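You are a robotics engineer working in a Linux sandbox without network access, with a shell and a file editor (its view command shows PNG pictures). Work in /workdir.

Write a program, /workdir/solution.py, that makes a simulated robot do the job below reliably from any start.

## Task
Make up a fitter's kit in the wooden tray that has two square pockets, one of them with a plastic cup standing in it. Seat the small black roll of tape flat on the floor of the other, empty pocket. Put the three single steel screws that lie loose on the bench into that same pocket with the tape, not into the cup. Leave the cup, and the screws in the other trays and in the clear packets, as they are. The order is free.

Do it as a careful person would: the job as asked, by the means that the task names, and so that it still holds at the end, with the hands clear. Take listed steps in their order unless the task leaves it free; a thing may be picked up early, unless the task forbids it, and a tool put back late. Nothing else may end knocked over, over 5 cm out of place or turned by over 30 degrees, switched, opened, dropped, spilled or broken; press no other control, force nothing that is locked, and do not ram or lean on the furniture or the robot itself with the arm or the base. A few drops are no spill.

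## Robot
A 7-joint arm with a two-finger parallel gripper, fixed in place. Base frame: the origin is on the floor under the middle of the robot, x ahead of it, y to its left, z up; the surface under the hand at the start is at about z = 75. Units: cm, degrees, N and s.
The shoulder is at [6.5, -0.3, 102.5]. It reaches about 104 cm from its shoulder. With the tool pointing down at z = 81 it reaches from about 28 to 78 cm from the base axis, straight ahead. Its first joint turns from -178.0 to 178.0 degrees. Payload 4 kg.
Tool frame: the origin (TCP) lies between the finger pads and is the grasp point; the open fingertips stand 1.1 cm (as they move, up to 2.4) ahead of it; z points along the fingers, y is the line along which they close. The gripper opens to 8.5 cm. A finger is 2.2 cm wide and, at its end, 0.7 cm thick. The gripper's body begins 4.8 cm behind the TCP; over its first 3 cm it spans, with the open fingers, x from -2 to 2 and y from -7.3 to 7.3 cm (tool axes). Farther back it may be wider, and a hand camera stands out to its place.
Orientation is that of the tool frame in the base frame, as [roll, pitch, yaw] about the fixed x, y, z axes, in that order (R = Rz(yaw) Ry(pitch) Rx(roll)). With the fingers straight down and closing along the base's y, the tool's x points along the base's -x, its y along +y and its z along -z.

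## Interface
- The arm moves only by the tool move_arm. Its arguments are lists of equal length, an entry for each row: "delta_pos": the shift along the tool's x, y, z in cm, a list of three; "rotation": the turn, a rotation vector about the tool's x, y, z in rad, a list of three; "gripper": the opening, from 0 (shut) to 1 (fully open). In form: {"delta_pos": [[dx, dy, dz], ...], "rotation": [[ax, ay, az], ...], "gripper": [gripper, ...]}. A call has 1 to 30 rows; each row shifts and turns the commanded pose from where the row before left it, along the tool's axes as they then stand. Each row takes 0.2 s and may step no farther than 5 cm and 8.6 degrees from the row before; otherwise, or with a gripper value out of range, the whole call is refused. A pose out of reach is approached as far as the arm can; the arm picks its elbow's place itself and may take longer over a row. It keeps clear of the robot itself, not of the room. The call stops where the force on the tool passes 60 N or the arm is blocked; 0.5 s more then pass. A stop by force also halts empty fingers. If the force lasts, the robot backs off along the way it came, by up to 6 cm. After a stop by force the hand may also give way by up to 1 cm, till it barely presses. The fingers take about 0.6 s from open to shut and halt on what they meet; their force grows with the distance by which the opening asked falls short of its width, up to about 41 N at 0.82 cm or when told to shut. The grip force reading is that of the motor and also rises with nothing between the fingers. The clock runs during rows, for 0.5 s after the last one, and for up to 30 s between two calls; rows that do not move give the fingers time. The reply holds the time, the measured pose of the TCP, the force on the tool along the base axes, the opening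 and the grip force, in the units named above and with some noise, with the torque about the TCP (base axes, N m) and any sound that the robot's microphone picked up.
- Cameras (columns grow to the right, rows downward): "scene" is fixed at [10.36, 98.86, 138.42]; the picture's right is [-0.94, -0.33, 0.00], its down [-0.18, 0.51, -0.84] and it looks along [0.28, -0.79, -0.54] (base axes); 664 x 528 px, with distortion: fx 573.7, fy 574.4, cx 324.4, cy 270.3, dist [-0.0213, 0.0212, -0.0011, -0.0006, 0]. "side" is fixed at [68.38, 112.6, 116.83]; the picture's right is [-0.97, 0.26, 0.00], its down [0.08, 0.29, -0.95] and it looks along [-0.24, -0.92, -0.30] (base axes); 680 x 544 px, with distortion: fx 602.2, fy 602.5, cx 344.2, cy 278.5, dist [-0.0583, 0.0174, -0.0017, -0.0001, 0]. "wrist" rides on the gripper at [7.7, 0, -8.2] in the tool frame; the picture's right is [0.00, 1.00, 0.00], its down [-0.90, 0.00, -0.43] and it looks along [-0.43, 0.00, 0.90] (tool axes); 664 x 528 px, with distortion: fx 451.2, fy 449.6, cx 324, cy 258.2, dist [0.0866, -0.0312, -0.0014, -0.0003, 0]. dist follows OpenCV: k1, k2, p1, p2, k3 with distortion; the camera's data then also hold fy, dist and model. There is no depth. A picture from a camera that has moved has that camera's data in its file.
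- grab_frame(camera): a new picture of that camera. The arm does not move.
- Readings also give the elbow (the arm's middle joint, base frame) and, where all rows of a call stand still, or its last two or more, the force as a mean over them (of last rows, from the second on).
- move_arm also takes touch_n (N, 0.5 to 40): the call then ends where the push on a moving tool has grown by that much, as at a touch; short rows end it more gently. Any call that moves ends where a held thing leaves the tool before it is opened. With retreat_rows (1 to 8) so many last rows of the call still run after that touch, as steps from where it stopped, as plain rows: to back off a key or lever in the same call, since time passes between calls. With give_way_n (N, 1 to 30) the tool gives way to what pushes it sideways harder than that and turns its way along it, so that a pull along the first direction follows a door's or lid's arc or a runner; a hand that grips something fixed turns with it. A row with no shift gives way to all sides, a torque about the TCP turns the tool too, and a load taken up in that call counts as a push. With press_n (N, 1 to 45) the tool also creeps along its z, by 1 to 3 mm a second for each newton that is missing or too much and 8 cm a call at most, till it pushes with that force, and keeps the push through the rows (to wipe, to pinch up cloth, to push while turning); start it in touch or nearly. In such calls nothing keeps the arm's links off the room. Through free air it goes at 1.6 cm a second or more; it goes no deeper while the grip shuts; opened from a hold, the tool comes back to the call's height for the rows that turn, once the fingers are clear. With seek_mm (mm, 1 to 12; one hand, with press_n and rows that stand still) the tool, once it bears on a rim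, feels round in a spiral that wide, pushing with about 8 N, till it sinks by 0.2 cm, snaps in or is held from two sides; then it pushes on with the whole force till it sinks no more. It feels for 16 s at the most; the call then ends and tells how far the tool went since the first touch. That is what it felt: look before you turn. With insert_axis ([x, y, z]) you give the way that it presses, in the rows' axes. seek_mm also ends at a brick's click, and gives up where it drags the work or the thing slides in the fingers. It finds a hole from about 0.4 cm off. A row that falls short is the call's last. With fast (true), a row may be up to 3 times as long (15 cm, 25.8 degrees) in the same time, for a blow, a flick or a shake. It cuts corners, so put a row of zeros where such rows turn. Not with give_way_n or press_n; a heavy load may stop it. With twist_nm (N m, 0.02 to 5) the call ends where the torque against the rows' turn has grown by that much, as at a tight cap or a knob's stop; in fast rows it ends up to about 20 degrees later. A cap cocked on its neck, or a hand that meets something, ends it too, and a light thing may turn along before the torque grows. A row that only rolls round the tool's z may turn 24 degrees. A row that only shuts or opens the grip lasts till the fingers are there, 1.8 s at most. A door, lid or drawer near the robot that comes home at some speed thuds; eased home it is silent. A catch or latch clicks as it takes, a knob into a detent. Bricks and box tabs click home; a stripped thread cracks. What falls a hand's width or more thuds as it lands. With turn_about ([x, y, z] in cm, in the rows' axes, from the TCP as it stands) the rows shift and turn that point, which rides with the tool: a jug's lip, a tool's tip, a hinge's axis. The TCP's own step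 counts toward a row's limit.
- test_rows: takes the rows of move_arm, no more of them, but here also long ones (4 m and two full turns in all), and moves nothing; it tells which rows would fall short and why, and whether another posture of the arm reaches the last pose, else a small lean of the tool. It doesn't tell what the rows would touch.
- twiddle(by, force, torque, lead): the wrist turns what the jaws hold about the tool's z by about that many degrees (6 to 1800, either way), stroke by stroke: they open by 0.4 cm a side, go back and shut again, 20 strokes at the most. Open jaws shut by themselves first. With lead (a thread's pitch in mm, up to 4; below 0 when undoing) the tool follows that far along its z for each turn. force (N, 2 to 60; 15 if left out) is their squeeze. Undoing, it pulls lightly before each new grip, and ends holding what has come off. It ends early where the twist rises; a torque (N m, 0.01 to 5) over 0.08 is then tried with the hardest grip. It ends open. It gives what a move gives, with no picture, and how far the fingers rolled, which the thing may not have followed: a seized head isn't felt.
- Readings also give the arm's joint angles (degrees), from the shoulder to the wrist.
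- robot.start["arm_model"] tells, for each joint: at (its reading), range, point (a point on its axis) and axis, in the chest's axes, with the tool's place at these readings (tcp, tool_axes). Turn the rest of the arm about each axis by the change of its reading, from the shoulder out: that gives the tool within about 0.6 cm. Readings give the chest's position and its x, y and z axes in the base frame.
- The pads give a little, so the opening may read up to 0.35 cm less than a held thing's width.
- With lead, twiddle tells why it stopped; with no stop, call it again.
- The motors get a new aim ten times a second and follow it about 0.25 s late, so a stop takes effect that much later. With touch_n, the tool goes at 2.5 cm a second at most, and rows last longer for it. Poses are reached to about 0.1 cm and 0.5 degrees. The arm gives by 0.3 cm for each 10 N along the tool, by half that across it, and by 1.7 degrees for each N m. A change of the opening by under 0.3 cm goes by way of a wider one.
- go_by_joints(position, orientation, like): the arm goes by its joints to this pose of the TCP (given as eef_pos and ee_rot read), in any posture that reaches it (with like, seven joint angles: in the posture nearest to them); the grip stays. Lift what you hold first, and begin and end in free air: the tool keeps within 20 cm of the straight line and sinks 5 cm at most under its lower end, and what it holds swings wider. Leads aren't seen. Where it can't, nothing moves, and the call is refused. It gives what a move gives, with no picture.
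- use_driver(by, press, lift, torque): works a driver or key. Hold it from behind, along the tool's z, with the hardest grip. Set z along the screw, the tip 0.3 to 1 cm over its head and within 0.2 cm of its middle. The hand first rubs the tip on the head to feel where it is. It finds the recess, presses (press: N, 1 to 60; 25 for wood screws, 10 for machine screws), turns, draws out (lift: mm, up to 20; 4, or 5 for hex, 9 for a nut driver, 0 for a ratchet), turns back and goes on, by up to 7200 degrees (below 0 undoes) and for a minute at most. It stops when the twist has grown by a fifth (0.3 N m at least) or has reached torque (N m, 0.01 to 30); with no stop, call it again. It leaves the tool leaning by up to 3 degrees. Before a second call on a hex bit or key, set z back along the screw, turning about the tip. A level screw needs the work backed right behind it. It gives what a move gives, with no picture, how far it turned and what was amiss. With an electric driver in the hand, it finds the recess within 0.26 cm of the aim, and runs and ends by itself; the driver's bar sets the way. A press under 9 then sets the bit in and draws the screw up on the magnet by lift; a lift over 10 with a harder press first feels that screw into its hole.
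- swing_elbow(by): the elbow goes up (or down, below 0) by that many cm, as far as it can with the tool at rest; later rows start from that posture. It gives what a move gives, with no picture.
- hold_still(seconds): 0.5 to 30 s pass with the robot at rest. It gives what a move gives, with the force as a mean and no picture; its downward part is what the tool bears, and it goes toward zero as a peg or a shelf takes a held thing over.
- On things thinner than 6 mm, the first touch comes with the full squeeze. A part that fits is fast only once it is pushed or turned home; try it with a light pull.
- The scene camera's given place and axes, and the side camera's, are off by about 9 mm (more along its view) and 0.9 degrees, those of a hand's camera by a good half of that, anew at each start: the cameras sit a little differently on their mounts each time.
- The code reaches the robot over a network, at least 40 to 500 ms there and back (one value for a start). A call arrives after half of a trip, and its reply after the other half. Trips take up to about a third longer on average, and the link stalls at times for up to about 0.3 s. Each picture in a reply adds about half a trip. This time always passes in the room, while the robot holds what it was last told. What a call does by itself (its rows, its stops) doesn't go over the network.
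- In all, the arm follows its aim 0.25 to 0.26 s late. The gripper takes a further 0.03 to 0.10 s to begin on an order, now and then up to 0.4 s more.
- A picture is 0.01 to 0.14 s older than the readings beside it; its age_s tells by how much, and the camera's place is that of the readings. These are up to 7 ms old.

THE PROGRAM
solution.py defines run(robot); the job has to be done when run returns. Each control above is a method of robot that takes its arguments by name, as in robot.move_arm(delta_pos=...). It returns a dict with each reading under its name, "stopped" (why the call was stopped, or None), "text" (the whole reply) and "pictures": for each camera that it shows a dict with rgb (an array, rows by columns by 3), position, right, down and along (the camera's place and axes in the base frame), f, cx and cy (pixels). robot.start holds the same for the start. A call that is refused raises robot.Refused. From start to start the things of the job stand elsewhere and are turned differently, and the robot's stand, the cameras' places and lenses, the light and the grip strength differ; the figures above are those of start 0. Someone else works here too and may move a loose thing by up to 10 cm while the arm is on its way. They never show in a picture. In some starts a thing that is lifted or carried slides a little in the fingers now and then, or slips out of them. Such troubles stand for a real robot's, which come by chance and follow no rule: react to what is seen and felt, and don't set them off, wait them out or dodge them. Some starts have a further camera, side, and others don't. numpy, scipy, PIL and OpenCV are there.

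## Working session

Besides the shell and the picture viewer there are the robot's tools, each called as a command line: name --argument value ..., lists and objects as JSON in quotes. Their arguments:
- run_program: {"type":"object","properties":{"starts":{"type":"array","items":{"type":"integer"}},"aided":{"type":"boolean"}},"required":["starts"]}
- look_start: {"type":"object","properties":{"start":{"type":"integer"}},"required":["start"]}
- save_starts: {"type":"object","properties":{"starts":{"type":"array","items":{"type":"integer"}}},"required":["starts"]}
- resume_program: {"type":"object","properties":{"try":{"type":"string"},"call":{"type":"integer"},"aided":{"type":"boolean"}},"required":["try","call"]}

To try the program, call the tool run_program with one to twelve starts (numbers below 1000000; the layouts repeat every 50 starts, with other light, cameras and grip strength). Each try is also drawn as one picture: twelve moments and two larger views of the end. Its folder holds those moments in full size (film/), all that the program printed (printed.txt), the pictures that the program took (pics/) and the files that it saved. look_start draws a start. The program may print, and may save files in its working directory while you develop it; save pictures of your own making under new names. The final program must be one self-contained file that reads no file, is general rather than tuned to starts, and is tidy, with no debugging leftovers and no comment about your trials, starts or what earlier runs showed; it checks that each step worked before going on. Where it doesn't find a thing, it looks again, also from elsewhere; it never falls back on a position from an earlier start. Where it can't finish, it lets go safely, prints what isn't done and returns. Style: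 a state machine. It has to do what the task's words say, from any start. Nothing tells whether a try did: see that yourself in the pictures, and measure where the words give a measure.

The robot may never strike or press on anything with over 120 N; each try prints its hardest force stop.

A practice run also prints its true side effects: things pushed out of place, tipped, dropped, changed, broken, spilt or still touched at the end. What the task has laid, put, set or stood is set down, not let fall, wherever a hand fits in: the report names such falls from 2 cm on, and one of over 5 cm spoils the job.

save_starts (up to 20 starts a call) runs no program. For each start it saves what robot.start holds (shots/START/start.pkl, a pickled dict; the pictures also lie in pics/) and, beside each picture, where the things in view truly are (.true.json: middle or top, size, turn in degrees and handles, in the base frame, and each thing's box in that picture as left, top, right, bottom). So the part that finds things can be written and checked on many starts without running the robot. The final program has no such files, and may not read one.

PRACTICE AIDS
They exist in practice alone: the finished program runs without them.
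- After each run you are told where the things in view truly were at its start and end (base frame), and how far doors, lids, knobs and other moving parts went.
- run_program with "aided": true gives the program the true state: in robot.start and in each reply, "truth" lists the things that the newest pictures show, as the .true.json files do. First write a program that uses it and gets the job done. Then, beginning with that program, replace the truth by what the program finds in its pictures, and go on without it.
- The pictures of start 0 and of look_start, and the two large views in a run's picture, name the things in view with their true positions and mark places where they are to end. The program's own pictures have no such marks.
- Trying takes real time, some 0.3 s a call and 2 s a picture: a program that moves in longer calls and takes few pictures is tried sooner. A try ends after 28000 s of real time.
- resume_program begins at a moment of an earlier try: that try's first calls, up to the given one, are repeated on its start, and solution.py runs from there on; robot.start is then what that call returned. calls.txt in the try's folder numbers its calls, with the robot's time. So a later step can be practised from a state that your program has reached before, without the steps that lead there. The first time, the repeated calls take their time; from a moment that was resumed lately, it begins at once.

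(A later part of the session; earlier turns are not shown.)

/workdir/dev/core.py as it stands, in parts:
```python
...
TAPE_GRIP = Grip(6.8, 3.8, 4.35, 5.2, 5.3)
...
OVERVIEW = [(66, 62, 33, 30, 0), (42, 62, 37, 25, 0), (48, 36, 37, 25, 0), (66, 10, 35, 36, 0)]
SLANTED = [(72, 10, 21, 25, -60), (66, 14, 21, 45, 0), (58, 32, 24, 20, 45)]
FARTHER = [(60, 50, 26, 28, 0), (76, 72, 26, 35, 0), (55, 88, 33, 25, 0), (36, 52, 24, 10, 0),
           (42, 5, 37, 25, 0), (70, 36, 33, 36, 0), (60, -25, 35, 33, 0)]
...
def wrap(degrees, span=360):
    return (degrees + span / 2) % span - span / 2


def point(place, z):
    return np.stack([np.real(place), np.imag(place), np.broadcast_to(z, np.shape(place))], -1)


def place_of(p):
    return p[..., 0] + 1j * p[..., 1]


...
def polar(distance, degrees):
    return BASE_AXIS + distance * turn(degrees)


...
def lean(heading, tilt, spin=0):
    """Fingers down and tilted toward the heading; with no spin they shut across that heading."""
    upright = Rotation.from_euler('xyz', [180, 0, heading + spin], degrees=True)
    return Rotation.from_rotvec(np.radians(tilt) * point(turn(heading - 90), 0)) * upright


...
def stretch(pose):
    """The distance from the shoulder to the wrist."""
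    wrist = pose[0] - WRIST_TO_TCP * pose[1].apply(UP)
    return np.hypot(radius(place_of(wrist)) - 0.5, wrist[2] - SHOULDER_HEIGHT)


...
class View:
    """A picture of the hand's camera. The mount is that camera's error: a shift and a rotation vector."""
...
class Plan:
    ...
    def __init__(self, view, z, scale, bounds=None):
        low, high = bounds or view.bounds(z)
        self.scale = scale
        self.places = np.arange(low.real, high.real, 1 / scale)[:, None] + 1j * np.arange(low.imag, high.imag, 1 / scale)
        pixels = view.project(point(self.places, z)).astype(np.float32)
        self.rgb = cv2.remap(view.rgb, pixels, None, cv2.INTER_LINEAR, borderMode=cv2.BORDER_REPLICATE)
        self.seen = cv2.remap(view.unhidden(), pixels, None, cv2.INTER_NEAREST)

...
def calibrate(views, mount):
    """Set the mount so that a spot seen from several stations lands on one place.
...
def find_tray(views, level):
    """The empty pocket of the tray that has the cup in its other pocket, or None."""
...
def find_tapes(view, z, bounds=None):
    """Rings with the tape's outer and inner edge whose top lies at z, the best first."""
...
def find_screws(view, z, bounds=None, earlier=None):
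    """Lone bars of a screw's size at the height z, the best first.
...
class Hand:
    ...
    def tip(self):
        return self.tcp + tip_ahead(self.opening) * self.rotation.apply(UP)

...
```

```bash
cd /workdir && cat > dev/wrap.py <<'E'


# ---- practice wrapper (not part of the final program)
import pickle as _pickle, time as _time, traceback as _tb
_T, _V, _S = [], [], []
FAULT = {}
def _f(p): return '(%.2f,%.2f)' % (p.real, p.imag)
def _install(robot):
    rng = np.random.default_rng(int(robot.start['pictures']['wrist']['rgb'].sum()))
    send0, look0 = Hand.send, Hand.look
    left = dict(FAULT)
    def send(self, poses, step, rests=0, **o):
        kind = 'tape' if self.load is TAPE_GRIP else 'screw' if self.load else None
        try:
            if kind and left.get(kind, 0) > 0 and step in (3.5, 3) and len(poses) >= 1 and rng.random() < 0.45:
                left[kind] -= 1
                k = rng.integers(len(poses)); a = self.tcp if k == 0 else poses[k - 1][0]
                u = rng.random(); mid = a + (poses[k][0] - a) * u
                R0 = self.rotation if k == 0 else poses[k - 1][1]
                Rm = R0 * Rotation.from_rotvec((R0.inv() * poses[k][1]).as_rotvec() * u)
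                send0(self, list(poses[:k]) + [(mid, Rm)], step)
                load, asked = self.load, self.asked; self.load = None; self.asked = load.release + 0.3
                send0(self, [(self.tcp, self.rotation)], 1, rests=1); self.asked = asked; self.load = load
                _S.append('FAULT@' + _f(place_of(self.tip)))
                send0(self, [(self.tcp, self.rotation)], 1, rests=3)
            return send0(self, poses, step, rests, **o)
        finally:
            r = self.last
            _T.append('   t%.0f tip %s err %.2f F %s open %.2f/%.0fN j %s %s %s' % (r['t'], self.tip.round(2), np.linalg.norm(self.tcp - poses[-1][0]), r['contact_force'], self.opening, r['finger_force'], np.round(r['joint angles']).astype(int), o or '', (self.stopped or '')[:50] + (' OUT-OF-REACH' if 'out of reach' in r.get('text', '') else '')))
    read0 = Hand.read
    def read(self, reply): self.last = reply; read0(self, reply)
    def look(self):
        r = []
        grab = robot.grab_frame
        v = look0(self)
        _V.append(dict(note=_S[-1] if _S else '', png=cv2.imencode('.jpg', v.rgb[:, :, ::-1], [cv2.IMWRITE_JPEG_QUALITY, 97, cv2.IMWRITE_JPEG_SAMPLING_FACTOR, cv2.IMWRITE_JPEG_SAMPLING_FACTOR_444])[1], view={k: x for k, x in v.__dict__.items() if k != 'rgb'}, tcp=self.tcp, opening=self.opening))
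        _T.append('   view %d' % (len(_V) - 1))
        return v
    Hand.send, Hand.look, Hand.read = send, look, read
    for name in 'survey search choose inspect grip_tape pinch_screw drag_screw carry aim set_down check_pocket after_drop after_hindrance finish'.split():
        def make(name, f):
            def g(self):
                _S.append(name); _T.append('%s misses %d drags %d balks %d searches %d in %d' % (name.upper(), self.misses, self.drags, self.balks, self.searches, self.screws_in_pocket)); t = _time.process_time()
                try: return f(self)
                finally:
                    if name in ('survey', 'search', 'check_pocket'): _T.append('  sightings ' + ' '.join('%s %.2f%s' % (_f(s.place), s.score, '*' * s.fresh) for s in self.sightings) + ' cpu %.1f' % (_time.process_time() - t))
                    if name in ('survey', 'aim', 'check_pocket') and self.tray: _T.append('  tray %s %.1f s%.2f c%.2f level %.2f offset %.2f mount %s' % (_f(self.tray.place), *self.tray[1:], self.level, self.tape_offset, self.hand.mount.round(3) if name == 'survey' else ''))
                    if name in ('inspect', 'choose') and self.target: _T.append('  target %s %.0f s%.2f %s' % (_f(self.target.place), self.target.heading, self.target.score, '*' * self.target.fresh))
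            return g
        setattr(Job, name, make(name, getattr(Job, name)))
_run = run
def run(robot):
    _install(robot)
    try: _run(robot)
    except Exception: _T.append(_tb.format_exc()); raise
    finally:
        open('trace.txt', 'w').write('\n'.join(_T)); _pickle.dump(_V, open('views.pkl', 'wb'))
        short = dict(survey='V', search='SEARCH', choose='|', inspect='i', grip_tape='T', pinch_screw='p', drag_screw='d', carry='c', aim='a', set_down='s', check_pocket='k', after_drop='DROP', after_hindrance='HINDER', finish='.')
        print(' '.join(short.get(s, s) for s in _S))
E
cat > dev/build.sh <<'E'
#!/bin/bash
# usage: build.sh [fault dict]
cd /workdir; cat dev/core.py dev/wrap.py > solution.py
[ -n "$1" ] && sed -i "s/^FAULT = {}/FAULT = $1/" solution.py
python3 -m py_compile solution.py && echo built; rm -rf __pycache__
E
chmod +x dev/build.sh
cat > dev/t_core.py <<'E'
import sys,pickle,time; sys.path.insert(0,'dev')
from core import *
np.set_printoptions(precision=2,suppress=True,linewidth=160)
for run in ('014_start5','014_start1'):
    L=pickle.load(open(f'runs/{run}/log.pkl','rb')); m=np.zeros(6)
    V=[View(l['pic'],l['p'],Rotation.from_matrix(l['R']),8.5,m) for l in L if l['k']==2]
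    t=time.time(); lv,n=calibrate(V,m); print(m[:3],np.degrees(m[3:]),lv,n,time.time()-t)
    t=time.time(); print(find_tray(V,lv),time.time()-t)
    t=time.time(); print([(np.round(s.place,2),round(s.score,2)) for v in V for s in find_tapes(v,lv+1.7)],time.time()-t)
    t=time.time(); print([(np.round(s.place,2),round(s.heading),round(s.score,2)) for v in V for s in find_screws(v,lv+.1) if s.score>0.12],time.time()-t)
    W=[View(l['pic'],l['p'],Rotation.from_matrix(l['R']),8.5,m) for l in L if l['k']==3]
    t=time.time(); print([(np.round(s.place,2),round(s.heading),round(s.score,2)) for v,w in zip(V,W) for s in find_screws(v,lv+.1,None,w)],time.time()-t)
for st in OVERVIEW+SLANTED+FARTHER:
    d,w,h,t,sp=st; print(st,round(stretch((point(polar(d,w),75.2+h),lean(w,t,sp))),1),end='; ')
E
python3 dev/t_core.py 2>&1 | sed 's/np.complex128//g; s/np.float64//g; s/np.float32//g'; dev/build.sh
```

```text
[ 0.14 -0.68  0.61] [ 0.14  0.07 -0.08] 75.28190679158264 876 1.7363464832305908
Tray(place=(86.4298191005671+12.734746426791432j), heading=(11.218987261101432), score=(0.7952773055436277), cup=(0.9066838567397166)) 4.5480146408081055
[((30.11+56.36j), (0.98)), ((30.06+56.27j), (0.83)), ((53.89+21.41j), (0.36)), ((41.93+26.65j), (0.35)), ((63.8+14.91j), (0.53)), ((30.15+56.24j), (0.45)), ((53.91+20.62j), (0.38)), ((96.58+14.71j), (0.59)), ((63.76+14.62j), (0.46)), ((105.28+23.17j), (0.38)), ((112.26-7.47j), (0.47)), ((97.16+15.29j), (0.41)), ((105.48+24.55j), (0.36)), ((95.63+15.61j), (0.53)), ((108.43+16.53j), (0.4)), ((104.39+43.22j), (0.38)), ((104.16+25.2j), (0.37)), ((85.32+20.02j), (0.35)), ((88.11+23.62j), (0.33))] 2.2285635471343994
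[((33.51+70.19j), 49, (0.54)), ((49.91+61.49j), 124, (0.47)), ((38.95+43.23j), 159, (0.46)), ((38.91+43.2j), 156, (0.45)), ((46.48+12.36j), 150, (0.16)), ((50.23+11.3j), 3, (0.13)), ((49.88+61.47j), 122, (0.51)), ((38.89+43.2j), 156, (0.39)), ((68.14+14.8j), 20, (0.16)), ((45.38+12.91j), 150, (0.13)), ((110.82-16.06j), 81, (0.3)), ((97.64+17.87j), 62, (0.12))] 9.297614574432373
[((31.56+58.08j), 135, (0.07)), ((53.95+78.73j), 124, (0.04)), ((55.4+76.64j), 124, (0.04)), ((74.9+69.05j), 151, (0.03)), ((66.35+48.31j), 112, (0.03)), ((74.88+66.66j), 71, (0.03)), ((27.1+82.68j), 83, (0.03)), ((52.26+74.35j), 96, (0.02)), ((52.32+59.57j), 79, (0.02)), ((58.57+76.93j), 96, (0.02)), ((29.62+55.11j), 165, (0.02)), ((52.15+69.77j), 112, (0.02)), ((31.13+54.2j), 29, (0.04)), ((41.75+27.56j), 19, (0.03)), ((34.94+19.42j), 16, (0.03)), ((40.92+27.44j), 10, (0.03)), ((47.82+17.16j), 25, (0.03)), ((45.29+15.26j), 154, (0.03)), ((20.75+33.37j), 158, (0.03)), ((24.54+29.6j), 123, (0.03)), ((25.48+28.78j), 127, (0.03)), ((47.76+27.67j), 86, (0.03)), ((46.8+16.98j), 0, (0.03)), ((29.34+54.07j), 164, (0.02)), ((60.29+15.2j), 13, (0.05)), ((53.46+22.33j), 32, (0.04)), ((54.34+22.42j), 168, (0.04)), ((57.23+6.68j), 23, (0.04)), ((53.99+27.67j), 101, (0.04)), ((47.56+27.83j), 62, (0.04)), ((60.73+27.77j), 65, (0.04)), ((41.78+13.45j), 71, (0.03)), ((55.14+13.75j), 37, (0.03)), ((44.42+10.22j), 151, (0.03)), ((66.1+24.95j), 62, (0.03)), ((40.2+20.32j), -5, (0.03)), ((107.05+8.5j), 159, (0.06)), ((101.89+41.19j), 162, (0.06)), ((103.3+42.58j), 65, (0.05)), ((106.77+12.52j), 125, (0.05)), ((94.11+46.19j), 43, (0.05)), ((79.94+36.89j), 53, (0.04)), ((104.39+30.44j), 10, (0.04)), ((68.05+15.56j), 96, (0.04)), ((99.56+42.48j), 151, (0.04)), ((106.49-13.34j), 60, (0.04)), ((104.81+13.49j), 24, (0.03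)), ((90.63+41.68j), 152, (0.03)), ((110.67+19.35j), 151, (0.05)), ((114.05-6.75j), 153, (0.05)), ((87.2+24.98j), 152, (0.04)), ((103.74+42.67j), 131, (0.04)), ((107.82+11.72j), 154, (0.03)), ((113.81-11.26j), 157, (0.03)), ((114.27+8.22j), 61, (0.03)), ((107.24+40.62j), 126, (0.03)), ((105.32+12.87j), 88, (0.03)), ((115.26+5.88j), 20, (0.03)), ((92.66+28.25j), 82, (0.03)), ((114.15+10.91j), 28, (0.03)), ((79.89+29.53j), 157, (0.07)), ((100.34+21.95j), 158, (0.04)), ((82.45+40.98j), 154, (0.04)), ((114.95+21.71j), 22, (0.04)), ((101.09+52.54j), 48, (0.04)), ((92.85+15.51j), 90, (0.04)), ((102.92+53.17j), 67, (0.04)), ((105.45+32.05j), 14, (0.04)), ((106.93+12.36j), 160, (0.03)), ((104.05+17.49j), 27, (0.03)), ((106.53+41.66j), 121, (0.03)), ((106.31+18.18j), 83, (0.03)), ((103.55+12.95j), 47, (0.07)), ((104.38+10.01j), 142, (0.06)), ((105.41+13.35j), 147, (0.05)), ((105.84+17.51j), 76, (0.04)), ((107.39+11.81j), 133, (0.04)), ((106.99+19.93j), 48, (0.03)), ((108.11+15.12j), 152, (0.03)), ((91.62+19.29j), 20, (0.03)), ((102.6+17.52j), 63, (0.03)), ((87.69+30.69j), 156, (0.03)), ((92.64+15.5j), 81, (0.03)), ((97.12+33.27j), 56, (0.03))] 9.973542213439941
[-0.26  0.2  -0.42] [-0.33  0.09 -0.56] 75.21643963543546 1024 1.519127607345581
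Tray(place=(81.46373895343794+12.732558320434563j), heading=(11.229635882935554), score=(0.7901005172140345), cup=(0.9225159677569519)) 3.4068374633789062
[((39.29+55.13j), (0.96)), ((39.24+55.08j), (0.8)), ((48.32+22.03j), (0.39)), ((39.33+55.08j), (0.71)), ((58.81+14.97j), (0.51)), ((49.11+21.66j), (0.38)), ((91.35+15.34j), (0.56)), ((107.51-7.49j), (0.48)), ((58.86+14.38j), (0.42)), ((107.37-7.47j), (0.47)), ((91.55+14.76j), (0.37)), ((84.13+24.26j), (0.35)), ((90.81+15.53j), (0.53)), ((99.52+42.87j), (0.41)), ((103.51+16.51j), (0.41)), ((97.52+26.89j), (0.35)), ((99.82+24.07j), (0.33)), ((100.5+10.77j), (0.33))] 2.3677051067352295
[((33.07+52.89j), 37, (0.51)), ((33.11+52.89j), 40, (0.53)), ((25.32+30.63j), 0, (0.45)), ((28.39+34.73j), 151, (0.29)), ((33.12+52.91j), 42, (0.46)), ((25.37+30.64j), 0, (0.34)), ((62.95+14.81j), 18, (0.16)), ((105.58-16.26j), 80, (0.33)), ((66.7+17.91j), 151, (0.14)), ((92.95+17.62j), 61, (0.14)), ((89.89+11.58j), 141, (0.12))] 9.822700262069702
[((47.33+58.91j), 98, (0.07)), ((33.54+53.31j), 23, (0.07)), ((74.61+61.47j), 19, (0.06)), ((68.5+71.58j), 84, (0.04)), ((38.93+53.95j), 157, (0.03)), ((61.1+49.41j), 120, (0.03)), ((47.33+48.79j), 83, (0.03)), ((66.97+72.85j), 105, (0.03)), ((57.8+45.8j), 72, (0.03)), ((55.04+61.31j), 120, (0.03)), ((47.19+87.19j), 114, (0.03)), ((38.05+57.06j), 30, (0.02)), ((47.29+49.95j), 83, (0.07)), ((32.94+13.88j), 23, (0.06)), ((38.66+26.11j), 97, (0.05)), ((33.18+53.07j), 34, (0.05)), ((37.52+27.57j), 166, (0.04)), ((47.33+43.04j), 84, (0.04)), ((37.79+53.76j), 146, (0.04)), ((39.22+53.11j), 168, (0.04)), ((36.04+27.48j), 29, (0.04)), ((21.29+27.07j), 111, (0.03)), ((49.23+28.01j), 96, (0.03)), ((47.31+56.59j), 97, (0.03)), ((83+23.61j), 63, (0.05)), ((39.73+10.03j), 168, (0.05)), ((55.41+15.42j), -7, (0.05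)), ((47.64+21.55j), 63, (0.04)), ((80.61+26.52j), 164, (0.04)), ((75.05+35.34j), 167, (0.04)), ((41.87+13.64j), 147, (0.04)), ((49.09+13.41j), 18, (0.04)), ((85.77+16.44j), 12, (0.03)), ((38.25+26.25j), 98, (0.03)), ((42.89+11.19j), 12, (0.03)), ((38.79+22.09j), 106, (0.03)), ((72.96+33.75j), 51, (0.08)), ((106.31-9.73j), 154, (0.07)), ((75.26+43.83j), 75, (0.07)), ((62.92+16j), 112, (0.07)), ((70.35+34.12j), 60, (0.06)), ((80.68+37.98j), 166, (0.06)), ((79.85+46.06j), 65, (0.06)), ((102.67+11.7j), 154, (0.06)), ((91.48+32.93j), 49, (0.06)), ((75.08+37.61j), 48, (0.06)), ((94.31+42.5j), 85, (0.05)), ((84.76+47.45j), 160, (0.05)), ((106.8-6.83j), 43, (0.1)), ((109.22-6.78j), 150, (0.09)), ((108-6.41j), -4, (0.08)), ((96.28+19.81j), 3, (0.08)), ((95.7+11.28j), 169, (0.07)), ((94.76+19.49j), 24, (0.04)), ((98.75+42.39j), 152, (0.04)), ((105.8+19.32j), 146, (0.04)), ((86.51+36.45j), 155, (0.04)), ((93+24.2j), 99, (0.03)), ((81.21+21.24j), 153, (0.03)), ((93.57+12.96j), 131, (0.02)), ((101.03+46.05j), 124, (0.21)), ((101.8+19.63j), 22, (0.2)), ((100.42+18.74j), 17, (0.2)), ((92.25+13.69j), 157, (0.18)), ((93.86+13.39j), 0, (0.18)), ((90.12+15.58j), 119, (0.17)), ((111.16+20.63j), 8, (0.16)), ((103.56+45.66j), 90, (0.16)), ((114.38+22.57j), 136, (0.15)), ((91.52+14.09j), 148, (0.15)), ((100.81+11.64j), 142, (0.14)), ((89.85+18.97j), 69, (0.14)), ((100.64+18.39j), 47, (0.12)), ((101.59+18.98j), 19, (0.12)), ((94.48+18.8j), 155, (0.11)), ((99.85+17.9j), 18, (0.11)), ((91.06+10.91j), 159, (0.11)), ((101.37+16.36j), 49, (0.09)), ((89.68+17.78j), 58, (0.09)), ((90.78+18.72j), 28, (0.08)), ((87.21+10.33j), 72, (0.08)), ((85.69+17.84j), 74, (0.07)), ((92.88+19.17j), -2, (0.07)), ((94.86+11.11j), 30, (0.07))] 11.2620210647583
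(66, 62, 33, 30, 0) 59.7; (42, 62, 37, 25, 0) 47.3; (48, 36, 37, 25, 0) 51.1; (66, 10, 35, 36, 0) 57.5; (72, 10, 21, 25, -60) 62.3; (66, 14, 21, 45, 0) 46.3; (58, 32, 24, 20, 45) 53.5; (60, 50, 26, 28, 0) 52.0; (76, 72, 26, 35, 0) 62.6; (55, 88, 33, 25, 0) 53.4; (36, 52, 24, 10, 0) 40.6; (42, 5, 37, 25, 0) 47.3; (70, 36, 33, 36, 0) 59.8; (60, -25, 35, 33, 0) 54.3; built
```

```bash
cd /workdir; ls; ls dev; wc -l dev/core.py dev/wrap.py; cat dev/build.sh; sed -n 1,330p dev/core.py
```

```text
dev
pics
runs
shots
solution.py
start0
tmp
aided.py
aided_drop.py
base.py
build.sh
core.py
data.py
lib.py
mont.py
see.py
show.py
t_cal.py
t_cal2.py
t_cal3.py
t_cal4.py
t_cal5.py
t_cal6.py
t_core.py
t_det.py
t_det2.py
t_det3.py
t_det4.py
t_det5.py
t_mask.py
t_mat.py
t_tray0.py
t_tray1.py
vis.py
wrap.py
  838 dev/core.py
   59 dev/wrap.py
  897 total
#!/bin/bash
# usage: build.sh [fault dict]
cd /workdir; cat dev/core.py dev/wrap.py > solution.py
[ -n "$1" ] && sed -i "s/^FAULT = {}/FAULT = $1/" solution.py
python3 -m py_compile solution.py && echo built; rm -rf __pycache__
"""Make up a fitter's kit: the roll of tape and the three loose screws go into the tray's empty pocket.

The job is a state machine (class Job): each state is a method that returns the next one.
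Units are cm, degrees and N. A place on the bench is a complex number, x + iy in the base frame.
Heights are counted from the level, the top of the mat that covers most of the bench.
"""
from collections import namedtuple

import cv2
import numpy as np
from scipy.ndimage import map_coordinates, maximum_filter
from scipy.optimize import least_squares, minimize
from scipy.signal import fftconvolve
from scipy.spatial.transform import Rotation, Slerp

# The robot.
BASE_AXIS = 6 + 0j
SHOULDER_HEIGHT = 102.5
WRIST_TO_TCP = 30.95
SHORTEST_STRETCH, LONGEST_STRETCH = 27.0, 71.4
FULL_OPENING = 8.5
FINGER_HALF_WIDTH = 1.1
UP = np.array([0.0, 0.0, 1.0])

# The things.
ROUGH_LEVEL = 75.2
SCREW_COUNT = 3
TAPE_RADIUS, HOLE_RADIUS, TAPE_HEIGHT = 2.4, 1.33, 1.8
POCKET_HALF, WALL, TRAY_BACK = 4.33, 0.78, 13.0
FLOOR_HEIGHT, RIM_HEIGHT = 0.5, 5.5
CUP_RADIUS, CUP_HEIGHT = 3.1, 8.0

# Heights of the fingertips.
HOVER_HEIGHT, CARRY_HEIGHT, AIM_HEIGHT, LOOK_HEIGHT = 3.3, 7.6, 10.3, 11.8

# Openings: to go round a thing, to hold it, the range that shows it is held, and to let it go.
Grip = namedtuple('Grip', 'round hold least most release')
TAPE_GRIP = Grip(6.8, 3.8, 4.35, 5.2, 5.3)
SCREW_GRIP = Grip(2.9, 1.6, 1.7, 2.1, 2.3)

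# Stations for the hand's camera: radius, bearing, height, tilt and spin of the tool.
OVERVIEW = [(66, 62, 33, 30, 0), (42, 62, 37, 25, 0), (48, 36, 37, 25, 0), (66, 10, 35, 36, 0)]
SLANTED = [(72, 10, 21, 25, -60), (66, 14, 21, 45, 0), (58, 32, 24, 20, 45)]
FARTHER = [(60, 50, 26, 28, 0), (76, 72, 26, 35, 0), (55, 88, 33, 25, 0), (36, 52, 24, 10, 0),
           (42, 5, 37, 25, 0), (70, 36, 33, 36, 0), (60, -25, 35, 33, 0)]

Tray = namedtuple('Tray', 'place heading score cup')
Sighting = namedtuple('Sighting', 'place heading score fresh', defaults=[False])


# ---------------------------------------------------------------- geometry

def turn(degrees):
    return np.exp(1j * np.radians(degrees))


def wrap(degrees, span=360):
    return (degrees + span / 2) % span - span / 2


def point(place, z):
    return np.stack([np.real(place), np.imag(place), np.broadcast_to(z, np.shape(place))], -1)


def place_of(p):
    return p[..., 0] + 1j * p[..., 1]


def radius(place):
    return abs(place - BASE_AXIS)


def bearing(place):
    return np.angle(place - BASE_AXIS, deg=True)


def polar(distance, degrees):
    return BASE_AXIS + distance * turn(degrees)


def tip_ahead(opening):
    """How far the fingertips stand ahead of the TCP; they swing on an arc as they shut."""
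    return np.sqrt(5.75 ** 2 - (opening / 2 - 0.55) ** 2) - 3.3


def lean(heading, tilt, spin=0):
    """Fingers down and tilted toward the heading; with no spin they shut across that heading."""
    upright = Rotation.from_euler('xyz', [180, 0, heading + spin], degrees=True)
    return Rotation.from_rotvec(np.radians(tilt) * point(turn(heading - 90), 0)) * upright


def tip_pose(place, z, rotation, opening):
    """The pose of the TCP that puts the middle of the fingertips at this place and height."""
    return point(place, z) - tip_ahead(opening) * rotation.apply(UP), rotation


def stretch(pose):
    """The distance from the shoulder to the wrist."""
    wrist = pose[0] - WRIST_TO_TCP * pose[1].apply(UP)
    return np.hypot(radius(place_of(wrist)) - 0.5, wrist[2] - SHOULDER_HEIGHT)


def least_tilt(place, z, heading, at_least=0):
    """The smallest tilt toward the heading with which the fingertips get there, or None."""
    for tilt in range(at_least, 48):
        if SHORTEST_STRETCH <= stretch(tip_pose(place, z, lean(heading, tilt), 1.8)) <= LONGEST_STRETCH:
            return tilt
    return None


# ---------------------------------------------------------------- pictures

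class View:
    """A picture of the hand's camera. The mount is that camera's error: a shift and a rotation vector."""

    def __init__(self, picture, tcp, rotation, opening, mount):
        self.rgb, self.mount = picture['rgb'], mount
        self.lens = np.array([[picture['f'], 0, picture['cx']],
                              [0, picture.get('fy', picture['f']), picture['cy']], [0, 0, 1.0]])
        self.distortion = np.array(picture.get('dist', np.zeros(5)), float)
        self.origin = np.array(picture['position'], float)
        self.axes = Rotation.from_matrix(np.array([picture[k] for k in ('right', 'down', 'along')]).T).as_matrix()
        end, inner = tip_ahead(opening) + 0.1, opening / 2 - 0.1
        pad = [(1.25, inner + y, z) for y, z in ((0, end), (0.95, end), (2, end - 2.6), (2.3, -4.8), (0, -4.8))]
        links = [(2, inner + y, z) for y in (0.3, 4.6) for z in (end - 4.6, -4.8)]
        self.fingers = [tcp + rotation.apply([(k * x, side * y, z) for x, y, z in part for k in (-1, 1)])
                        for part in (pad, links) for side in (-1, 1)]

    def camera(self):
        return (self.origin + self.axes @ self.mount[:3],
                self.axes @ Rotation.from_rotvec(self.mount[3:]).as_matrix())

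    def rays(self, pixels):
        xy = cv2.undistortPoints(np.array(pixels, float).reshape(-1, 1, 2), self.lens, self.distortion)[:, 0]
        return np.c_[xy, np.ones(len(xy))]

    def land(self, rays, z):
        """Where these rays of the camera meet the level plane z."""
        origin, axes = self.camera()
        rays = rays @ axes.T
        return place_of(origin + rays * (z - origin[2]) / np.minimum(rays[:, 2:], -0.5))

    def project(self, points):
        origin, axes = self.camera()
        local = (points - origin) @ axes
        x, y = (local[..., k] / np.maximum(local[..., 2], 0.1) for k in (0, 1))
        r2 = np.minimum(x * x + y * y, 1.5)
        k1, k2, p1, p2, k3 = self.distortion
        gain = 1 + r2 * (k1 + r2 * (k2 + r2 * k3))
        u = x * gain + 2 * p1 * x * y + p2 * (r2 + 2 * x * x)
        v = y * gain + 2 * p2 * x * y + p1 * (r2 + 2 * y * y)
        return np.stack([u, v], -1) * self.lens.diagonal()[:2] + self.lens[:2, 2]

    def unhidden(self):
        """The pixels that the fingers don't cover."""
        mask = np.ones(self.rgb.shape[:2], np.uint8)
        for part in self.fingers:
            cv2.fillConvexPoly(mask, cv2.convexHull(self.project(part).astype(np.int32)), 0)
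        return mask

    def bounds(self, z):
        rows, columns = self.rgb.shape[:2]
        corners = self.land(self.rays([(0, 0), (columns, 0), (0, rows), (columns, rows)]), z)
        return complex(corners.real.min(), corners.imag.min()), complex(corners.real.max(), corners.imag.max())


def around(place, half):
    return place - half * (1 + 1j), place + half * (1 + 1j)


class Plan:
    """A view laid flat on the level plane z, with so many pixels to the cm."""

    def __init__(self, view, z, scale, bounds=None):
        low, high = bounds or view.bounds(z)
        self.scale = scale
        self.places = np.arange(low.real, high.real, 1 / scale)[:, None] + 1j * np.arange(low.imag, high.imag, 1 / scale)
        pixels = view.project(point(self.places, z)).astype(np.float32)
        self.rgb = cv2.remap(view.rgb, pixels, None, cv2.INTER_LINEAR, borderMode=cv2.BORDER_REPLICATE)
        self.seen = cv2.remap(view.unhidden(), pixels, None, cv2.INTER_NEAREST)

    def tones(self, blur):
        """Colours on a log scale, so that differences don't depend on the light."""
        return np.log(cv2.GaussianBlur(self.rgb.astype(np.float32), (0, 0), blur * self.scale) + 20)

    def edges(self, power, blur, faint):
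        """Directions of the edges as complex numbers: signed with power 1, regardless of sign with power 2."""
        dx, dy = np.gradient(self.tones(blur), 1 / self.scale, axis=(0, 1))
        slope = (dx + 1j * dy) ** power
        return slope.mean(2) / (np.abs(slope).mean(2) + faint ** power) * self.seen

    def sample(self, field, places):
        index = (places - self.places[0, 0]) * self.scale
        return map_coordinates(field, [index.real, index.imag], order=1)

    def sweep(self, field, offsets, weights=1.0):
        """For every place, the weighted mean of the field at these offsets from it."""
        half = int(np.abs(offsets).max() * self.scale) + 2
        kernel = np.zeros((2 * half + 1, 2 * half + 1), np.asarray(weights).dtype)
        index = np.rint(half * (1 + 1j) - offsets * self.scale)
        np.add.at(kernel, (index.real.astype(int), index.imag.astype(int)), weights / len(offsets))
        return fftconvolve(field, kernel, 'same').real

    def peaks(self, score, least, apart, most):
        found = np.nonzero((score >= maximum_filter(score, int(apart * self.scale) | 1)) & (score > least))
        return sorted(zip(*found), key=lambda at: -score[at])[:most]


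def circle(size):
    return size * turn(np.arange(0, 360, 3.75))


def refine(score, place, heading, step):
    """The nearby place and heading with the best score, and that score."""
    start = np.array([place.real, place.imag, heading])
    options = dict(initial_simplex=np.vstack([start, start + np.diag([step, step, 3])]), xatol=0.01, fatol=1e-4)
    best = minimize(lambda x: -score(complex(x[0], x[1]), x[2]), start, method='Nelder-Mead', options=options)
    return complex(best.x[0], best.x[1]), best.x[2], -best.fun


def calibrate(views, mount):
    """Set the mount so that a spot seen from several stations lands on one place.

    Returns the level on which those spots lie and how many of them agree.
    """
    sift, features, pairs = cv2.SIFT_create(2500, contrastThreshold=0.02), [], []
    mount[:] = 0
    for view in views:
        keys, looks = sift.detectAndCompute(cv2.cvtColor(view.rgb, cv2.COLOR_RGB2GRAY), view.unhidden())
        if len(keys) < 10:
            continue
        rays = view.rays([key.pt for key in keys])
        for other, other_rays, other_looks in features:
            matches = [a for a, b in cv2.BFMatcher().knnMatch(looks, other_looks, k=2) if a.distance < 0.8 * b.distance]
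            mine, theirs = rays[[m.queryIdx for m in matches]], other_rays[[m.trainIdx for m in matches]]
            near = np.abs(view.land(mine, ROUGH_LEVEL) - other.land(theirs, ROUGH_LEVEL)) < 3
            pairs.append((view, mine[near], other, theirs[near]))
        features.append((view, rays, looks))
    if not pairs:
        return ROUGH_LEVEL, 0

    def gaps(x):
        mount[:], z = x[:6], ROUGH_LEVEL + x[6]
        return np.concatenate([a.land(a_rays, z) - b.land(b_rays, z) for a, a_rays, b, b_rays in pairs])

    x, spread = np.zeros(7), np.array([0.5, 0.5, 0.5, 0.012, 0.012, 0.012, 0.5])
    for scale in (1, 0.5, 0.25, 0.12, 0.06, 0.04, 0.04):
        weights = scale / (scale ** 2 + np.abs(gaps(x)) ** 2)
        x = least_squares(lambda y: np.r_[(gaps(y) * weights).view(float), y / spread], x, x_scale=spread).x
    return ROUGH_LEVEL + x[6], np.sum(np.abs(gaps(x)) < 0.1)


def tray_outline():
    """Points on the edges of the tray's rim, from the empty pocket's middle, with normals toward the pale wood."""
    middle = POCKET_HALF + WALL / 2
    rails = [(-POCKET_HALF + side * middle * 1j, TRAY_BACK + side * middle * 1j) for side in (-1, 1)]
    rails += [(side * middle - POCKET_HALF * 1j, side * middle + POCKET_HALF * 1j) for side in (-1, 1)]
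    offsets, normals = [], []
    for a, b in rails:
        line = np.linspace(a, b, int(abs(b - a) * 4))
        for outward in np.array([1j, -1j]) * (b - a) / abs(b - a):
            offsets.append(line + outward * WALL / 2)
            normals.append(np.full(len(line), -outward))
    return np.concatenate(offsets), np.concatenate(normals)


def fit_tray(view, level, place, heading):
    """Fit the rim near a rough pose, and rate the cup's rim in the pocket behind."""
    offsets, normals = tray_outline()
    plan = Plan(view, level + RIM_HEIGHT, 12, around(place, 16))
    for blur in (0.25, 0.08):
        field = plan.edges(1, blur, 0.55)
        place, heading, score = refine(
            lambda p, h: np.mean(plan.sample(field, p + offsets * turn(h)) / (normals * turn(h))).real, place, heading, 0.2)
    score /= max(0.5, plan.sample(plan.seen, place + offsets * turn(heading)).mean())
    behind = place + (POCKET_HALF + WALL + TRAY_BACK) / 2 * turn(heading)
    plan = Plan(view, level + CUP_HEIGHT, 10, around(behind, 5.5))
    cup = plan.sweep(plan.edges(2, 0.1, 0.3), circle(CUP_RADIUS), circle(1) ** -2).max()
    return Tray(place, wrap(heading), score, cup)


def find_tray(views, level):
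    """The empty pocket of the tray that has the cup in its other pocket, or None."""
    offsets, normals = tray_outline()
    headings, found = np.arange(0, 360, 4), []
    for view in views:
        plan = Plan(view, level + RIM_HEIGHT, 4)
        field = plan.edges(1, 0.2, 0.35)
        scores = np.array([plan.sweep(field, offsets * turn(h), 1 / (normals * turn(h))) for h in headings])
        found += [fit_tray(view, level, plan.places[at], headings[scores.argmax(0)[at]])
                  for at in plan.peaks(scores.max(0), 0.25, 3, 3)]
    found = [tray for tray in found if tray.score > 0.6 and tray.cup > 0.65]
    return max(found, key=lambda tray: tray.score + tray.cup, default=None)


def find_tapes(view, z, bounds=None):
    """Rings with the tape's outer and inner edge whose top lies at z, the best first."""
    plan = Plan(view, z, 14, bounds)
    soft, sharp = plan.edges(2, 0.09, 0.11), plan.edges(2, 0.07, 0.45)
    rings, weights = [circle(TAPE_RADIUS), circle(HOLE_RADIUS)], circle(1) ** -2
    score = np.min([plan.sweep(soft, ring, weights) for ring in rings], 0)
    fit = lambda p, _: sum(np.mean(plan.sample(sharp, p + ring) * weights).real for ring in rings)
    return [Sighting(refine(fit, plan.places[at], 0, 0.1)[0], 0, score[at]) for at in plan.peaks(score, 0.3, 3, 3)]


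def steel_map(plan):
    """How much whiter or greyer than its ground each spot is, and how much it differs from it at all."""
    here = plan.tones(0.035)
    ground = np.log(cv2.medianBlur(plan.rgb, 19) + np.float32(20))
    whiter = here.min(2) - ground.min(2)
    greyer = np.ptp(ground, axis=2) - np.ptp(here, axis=2)
    unshaded = np.clip(2 - 2 * (ground.max(2) - here.max(2)), 0, 1)
    steel = np.maximum(np.maximum(whiter, 1.2 * greyer * unshaded), 0)
    return steel / (steel + 0.5), np.abs(here - ground).mean(2)


def change_map(plan, earlier):
    """How far each spot's colour is from all that an earlier plan shows close to it."""
    now, before = plan.tones(0.05), earlier.tones(0.05)
    before += np.median((now - before)[plan.seen & earlier.seen > 0], 0)
    change = np.full(now.shape[:2], np.inf, np.float32)
    for shift in [(a, b) for a in (-3, -1, 0, 1, 3) for b in (-3, -1, 0, 1, 3)]:
        change = np.minimum(change, np.linalg.norm(now - np.roll(before, shift, (0, 1)), axis=2))
    return change * earlier.seen


def find_screws(view, z, bounds=None, earlier=None):
    """Lone bars of a screw's size at the height z, the best first.

    They are told by their steel colour or, given an earlier view from the same station, by being new.
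```

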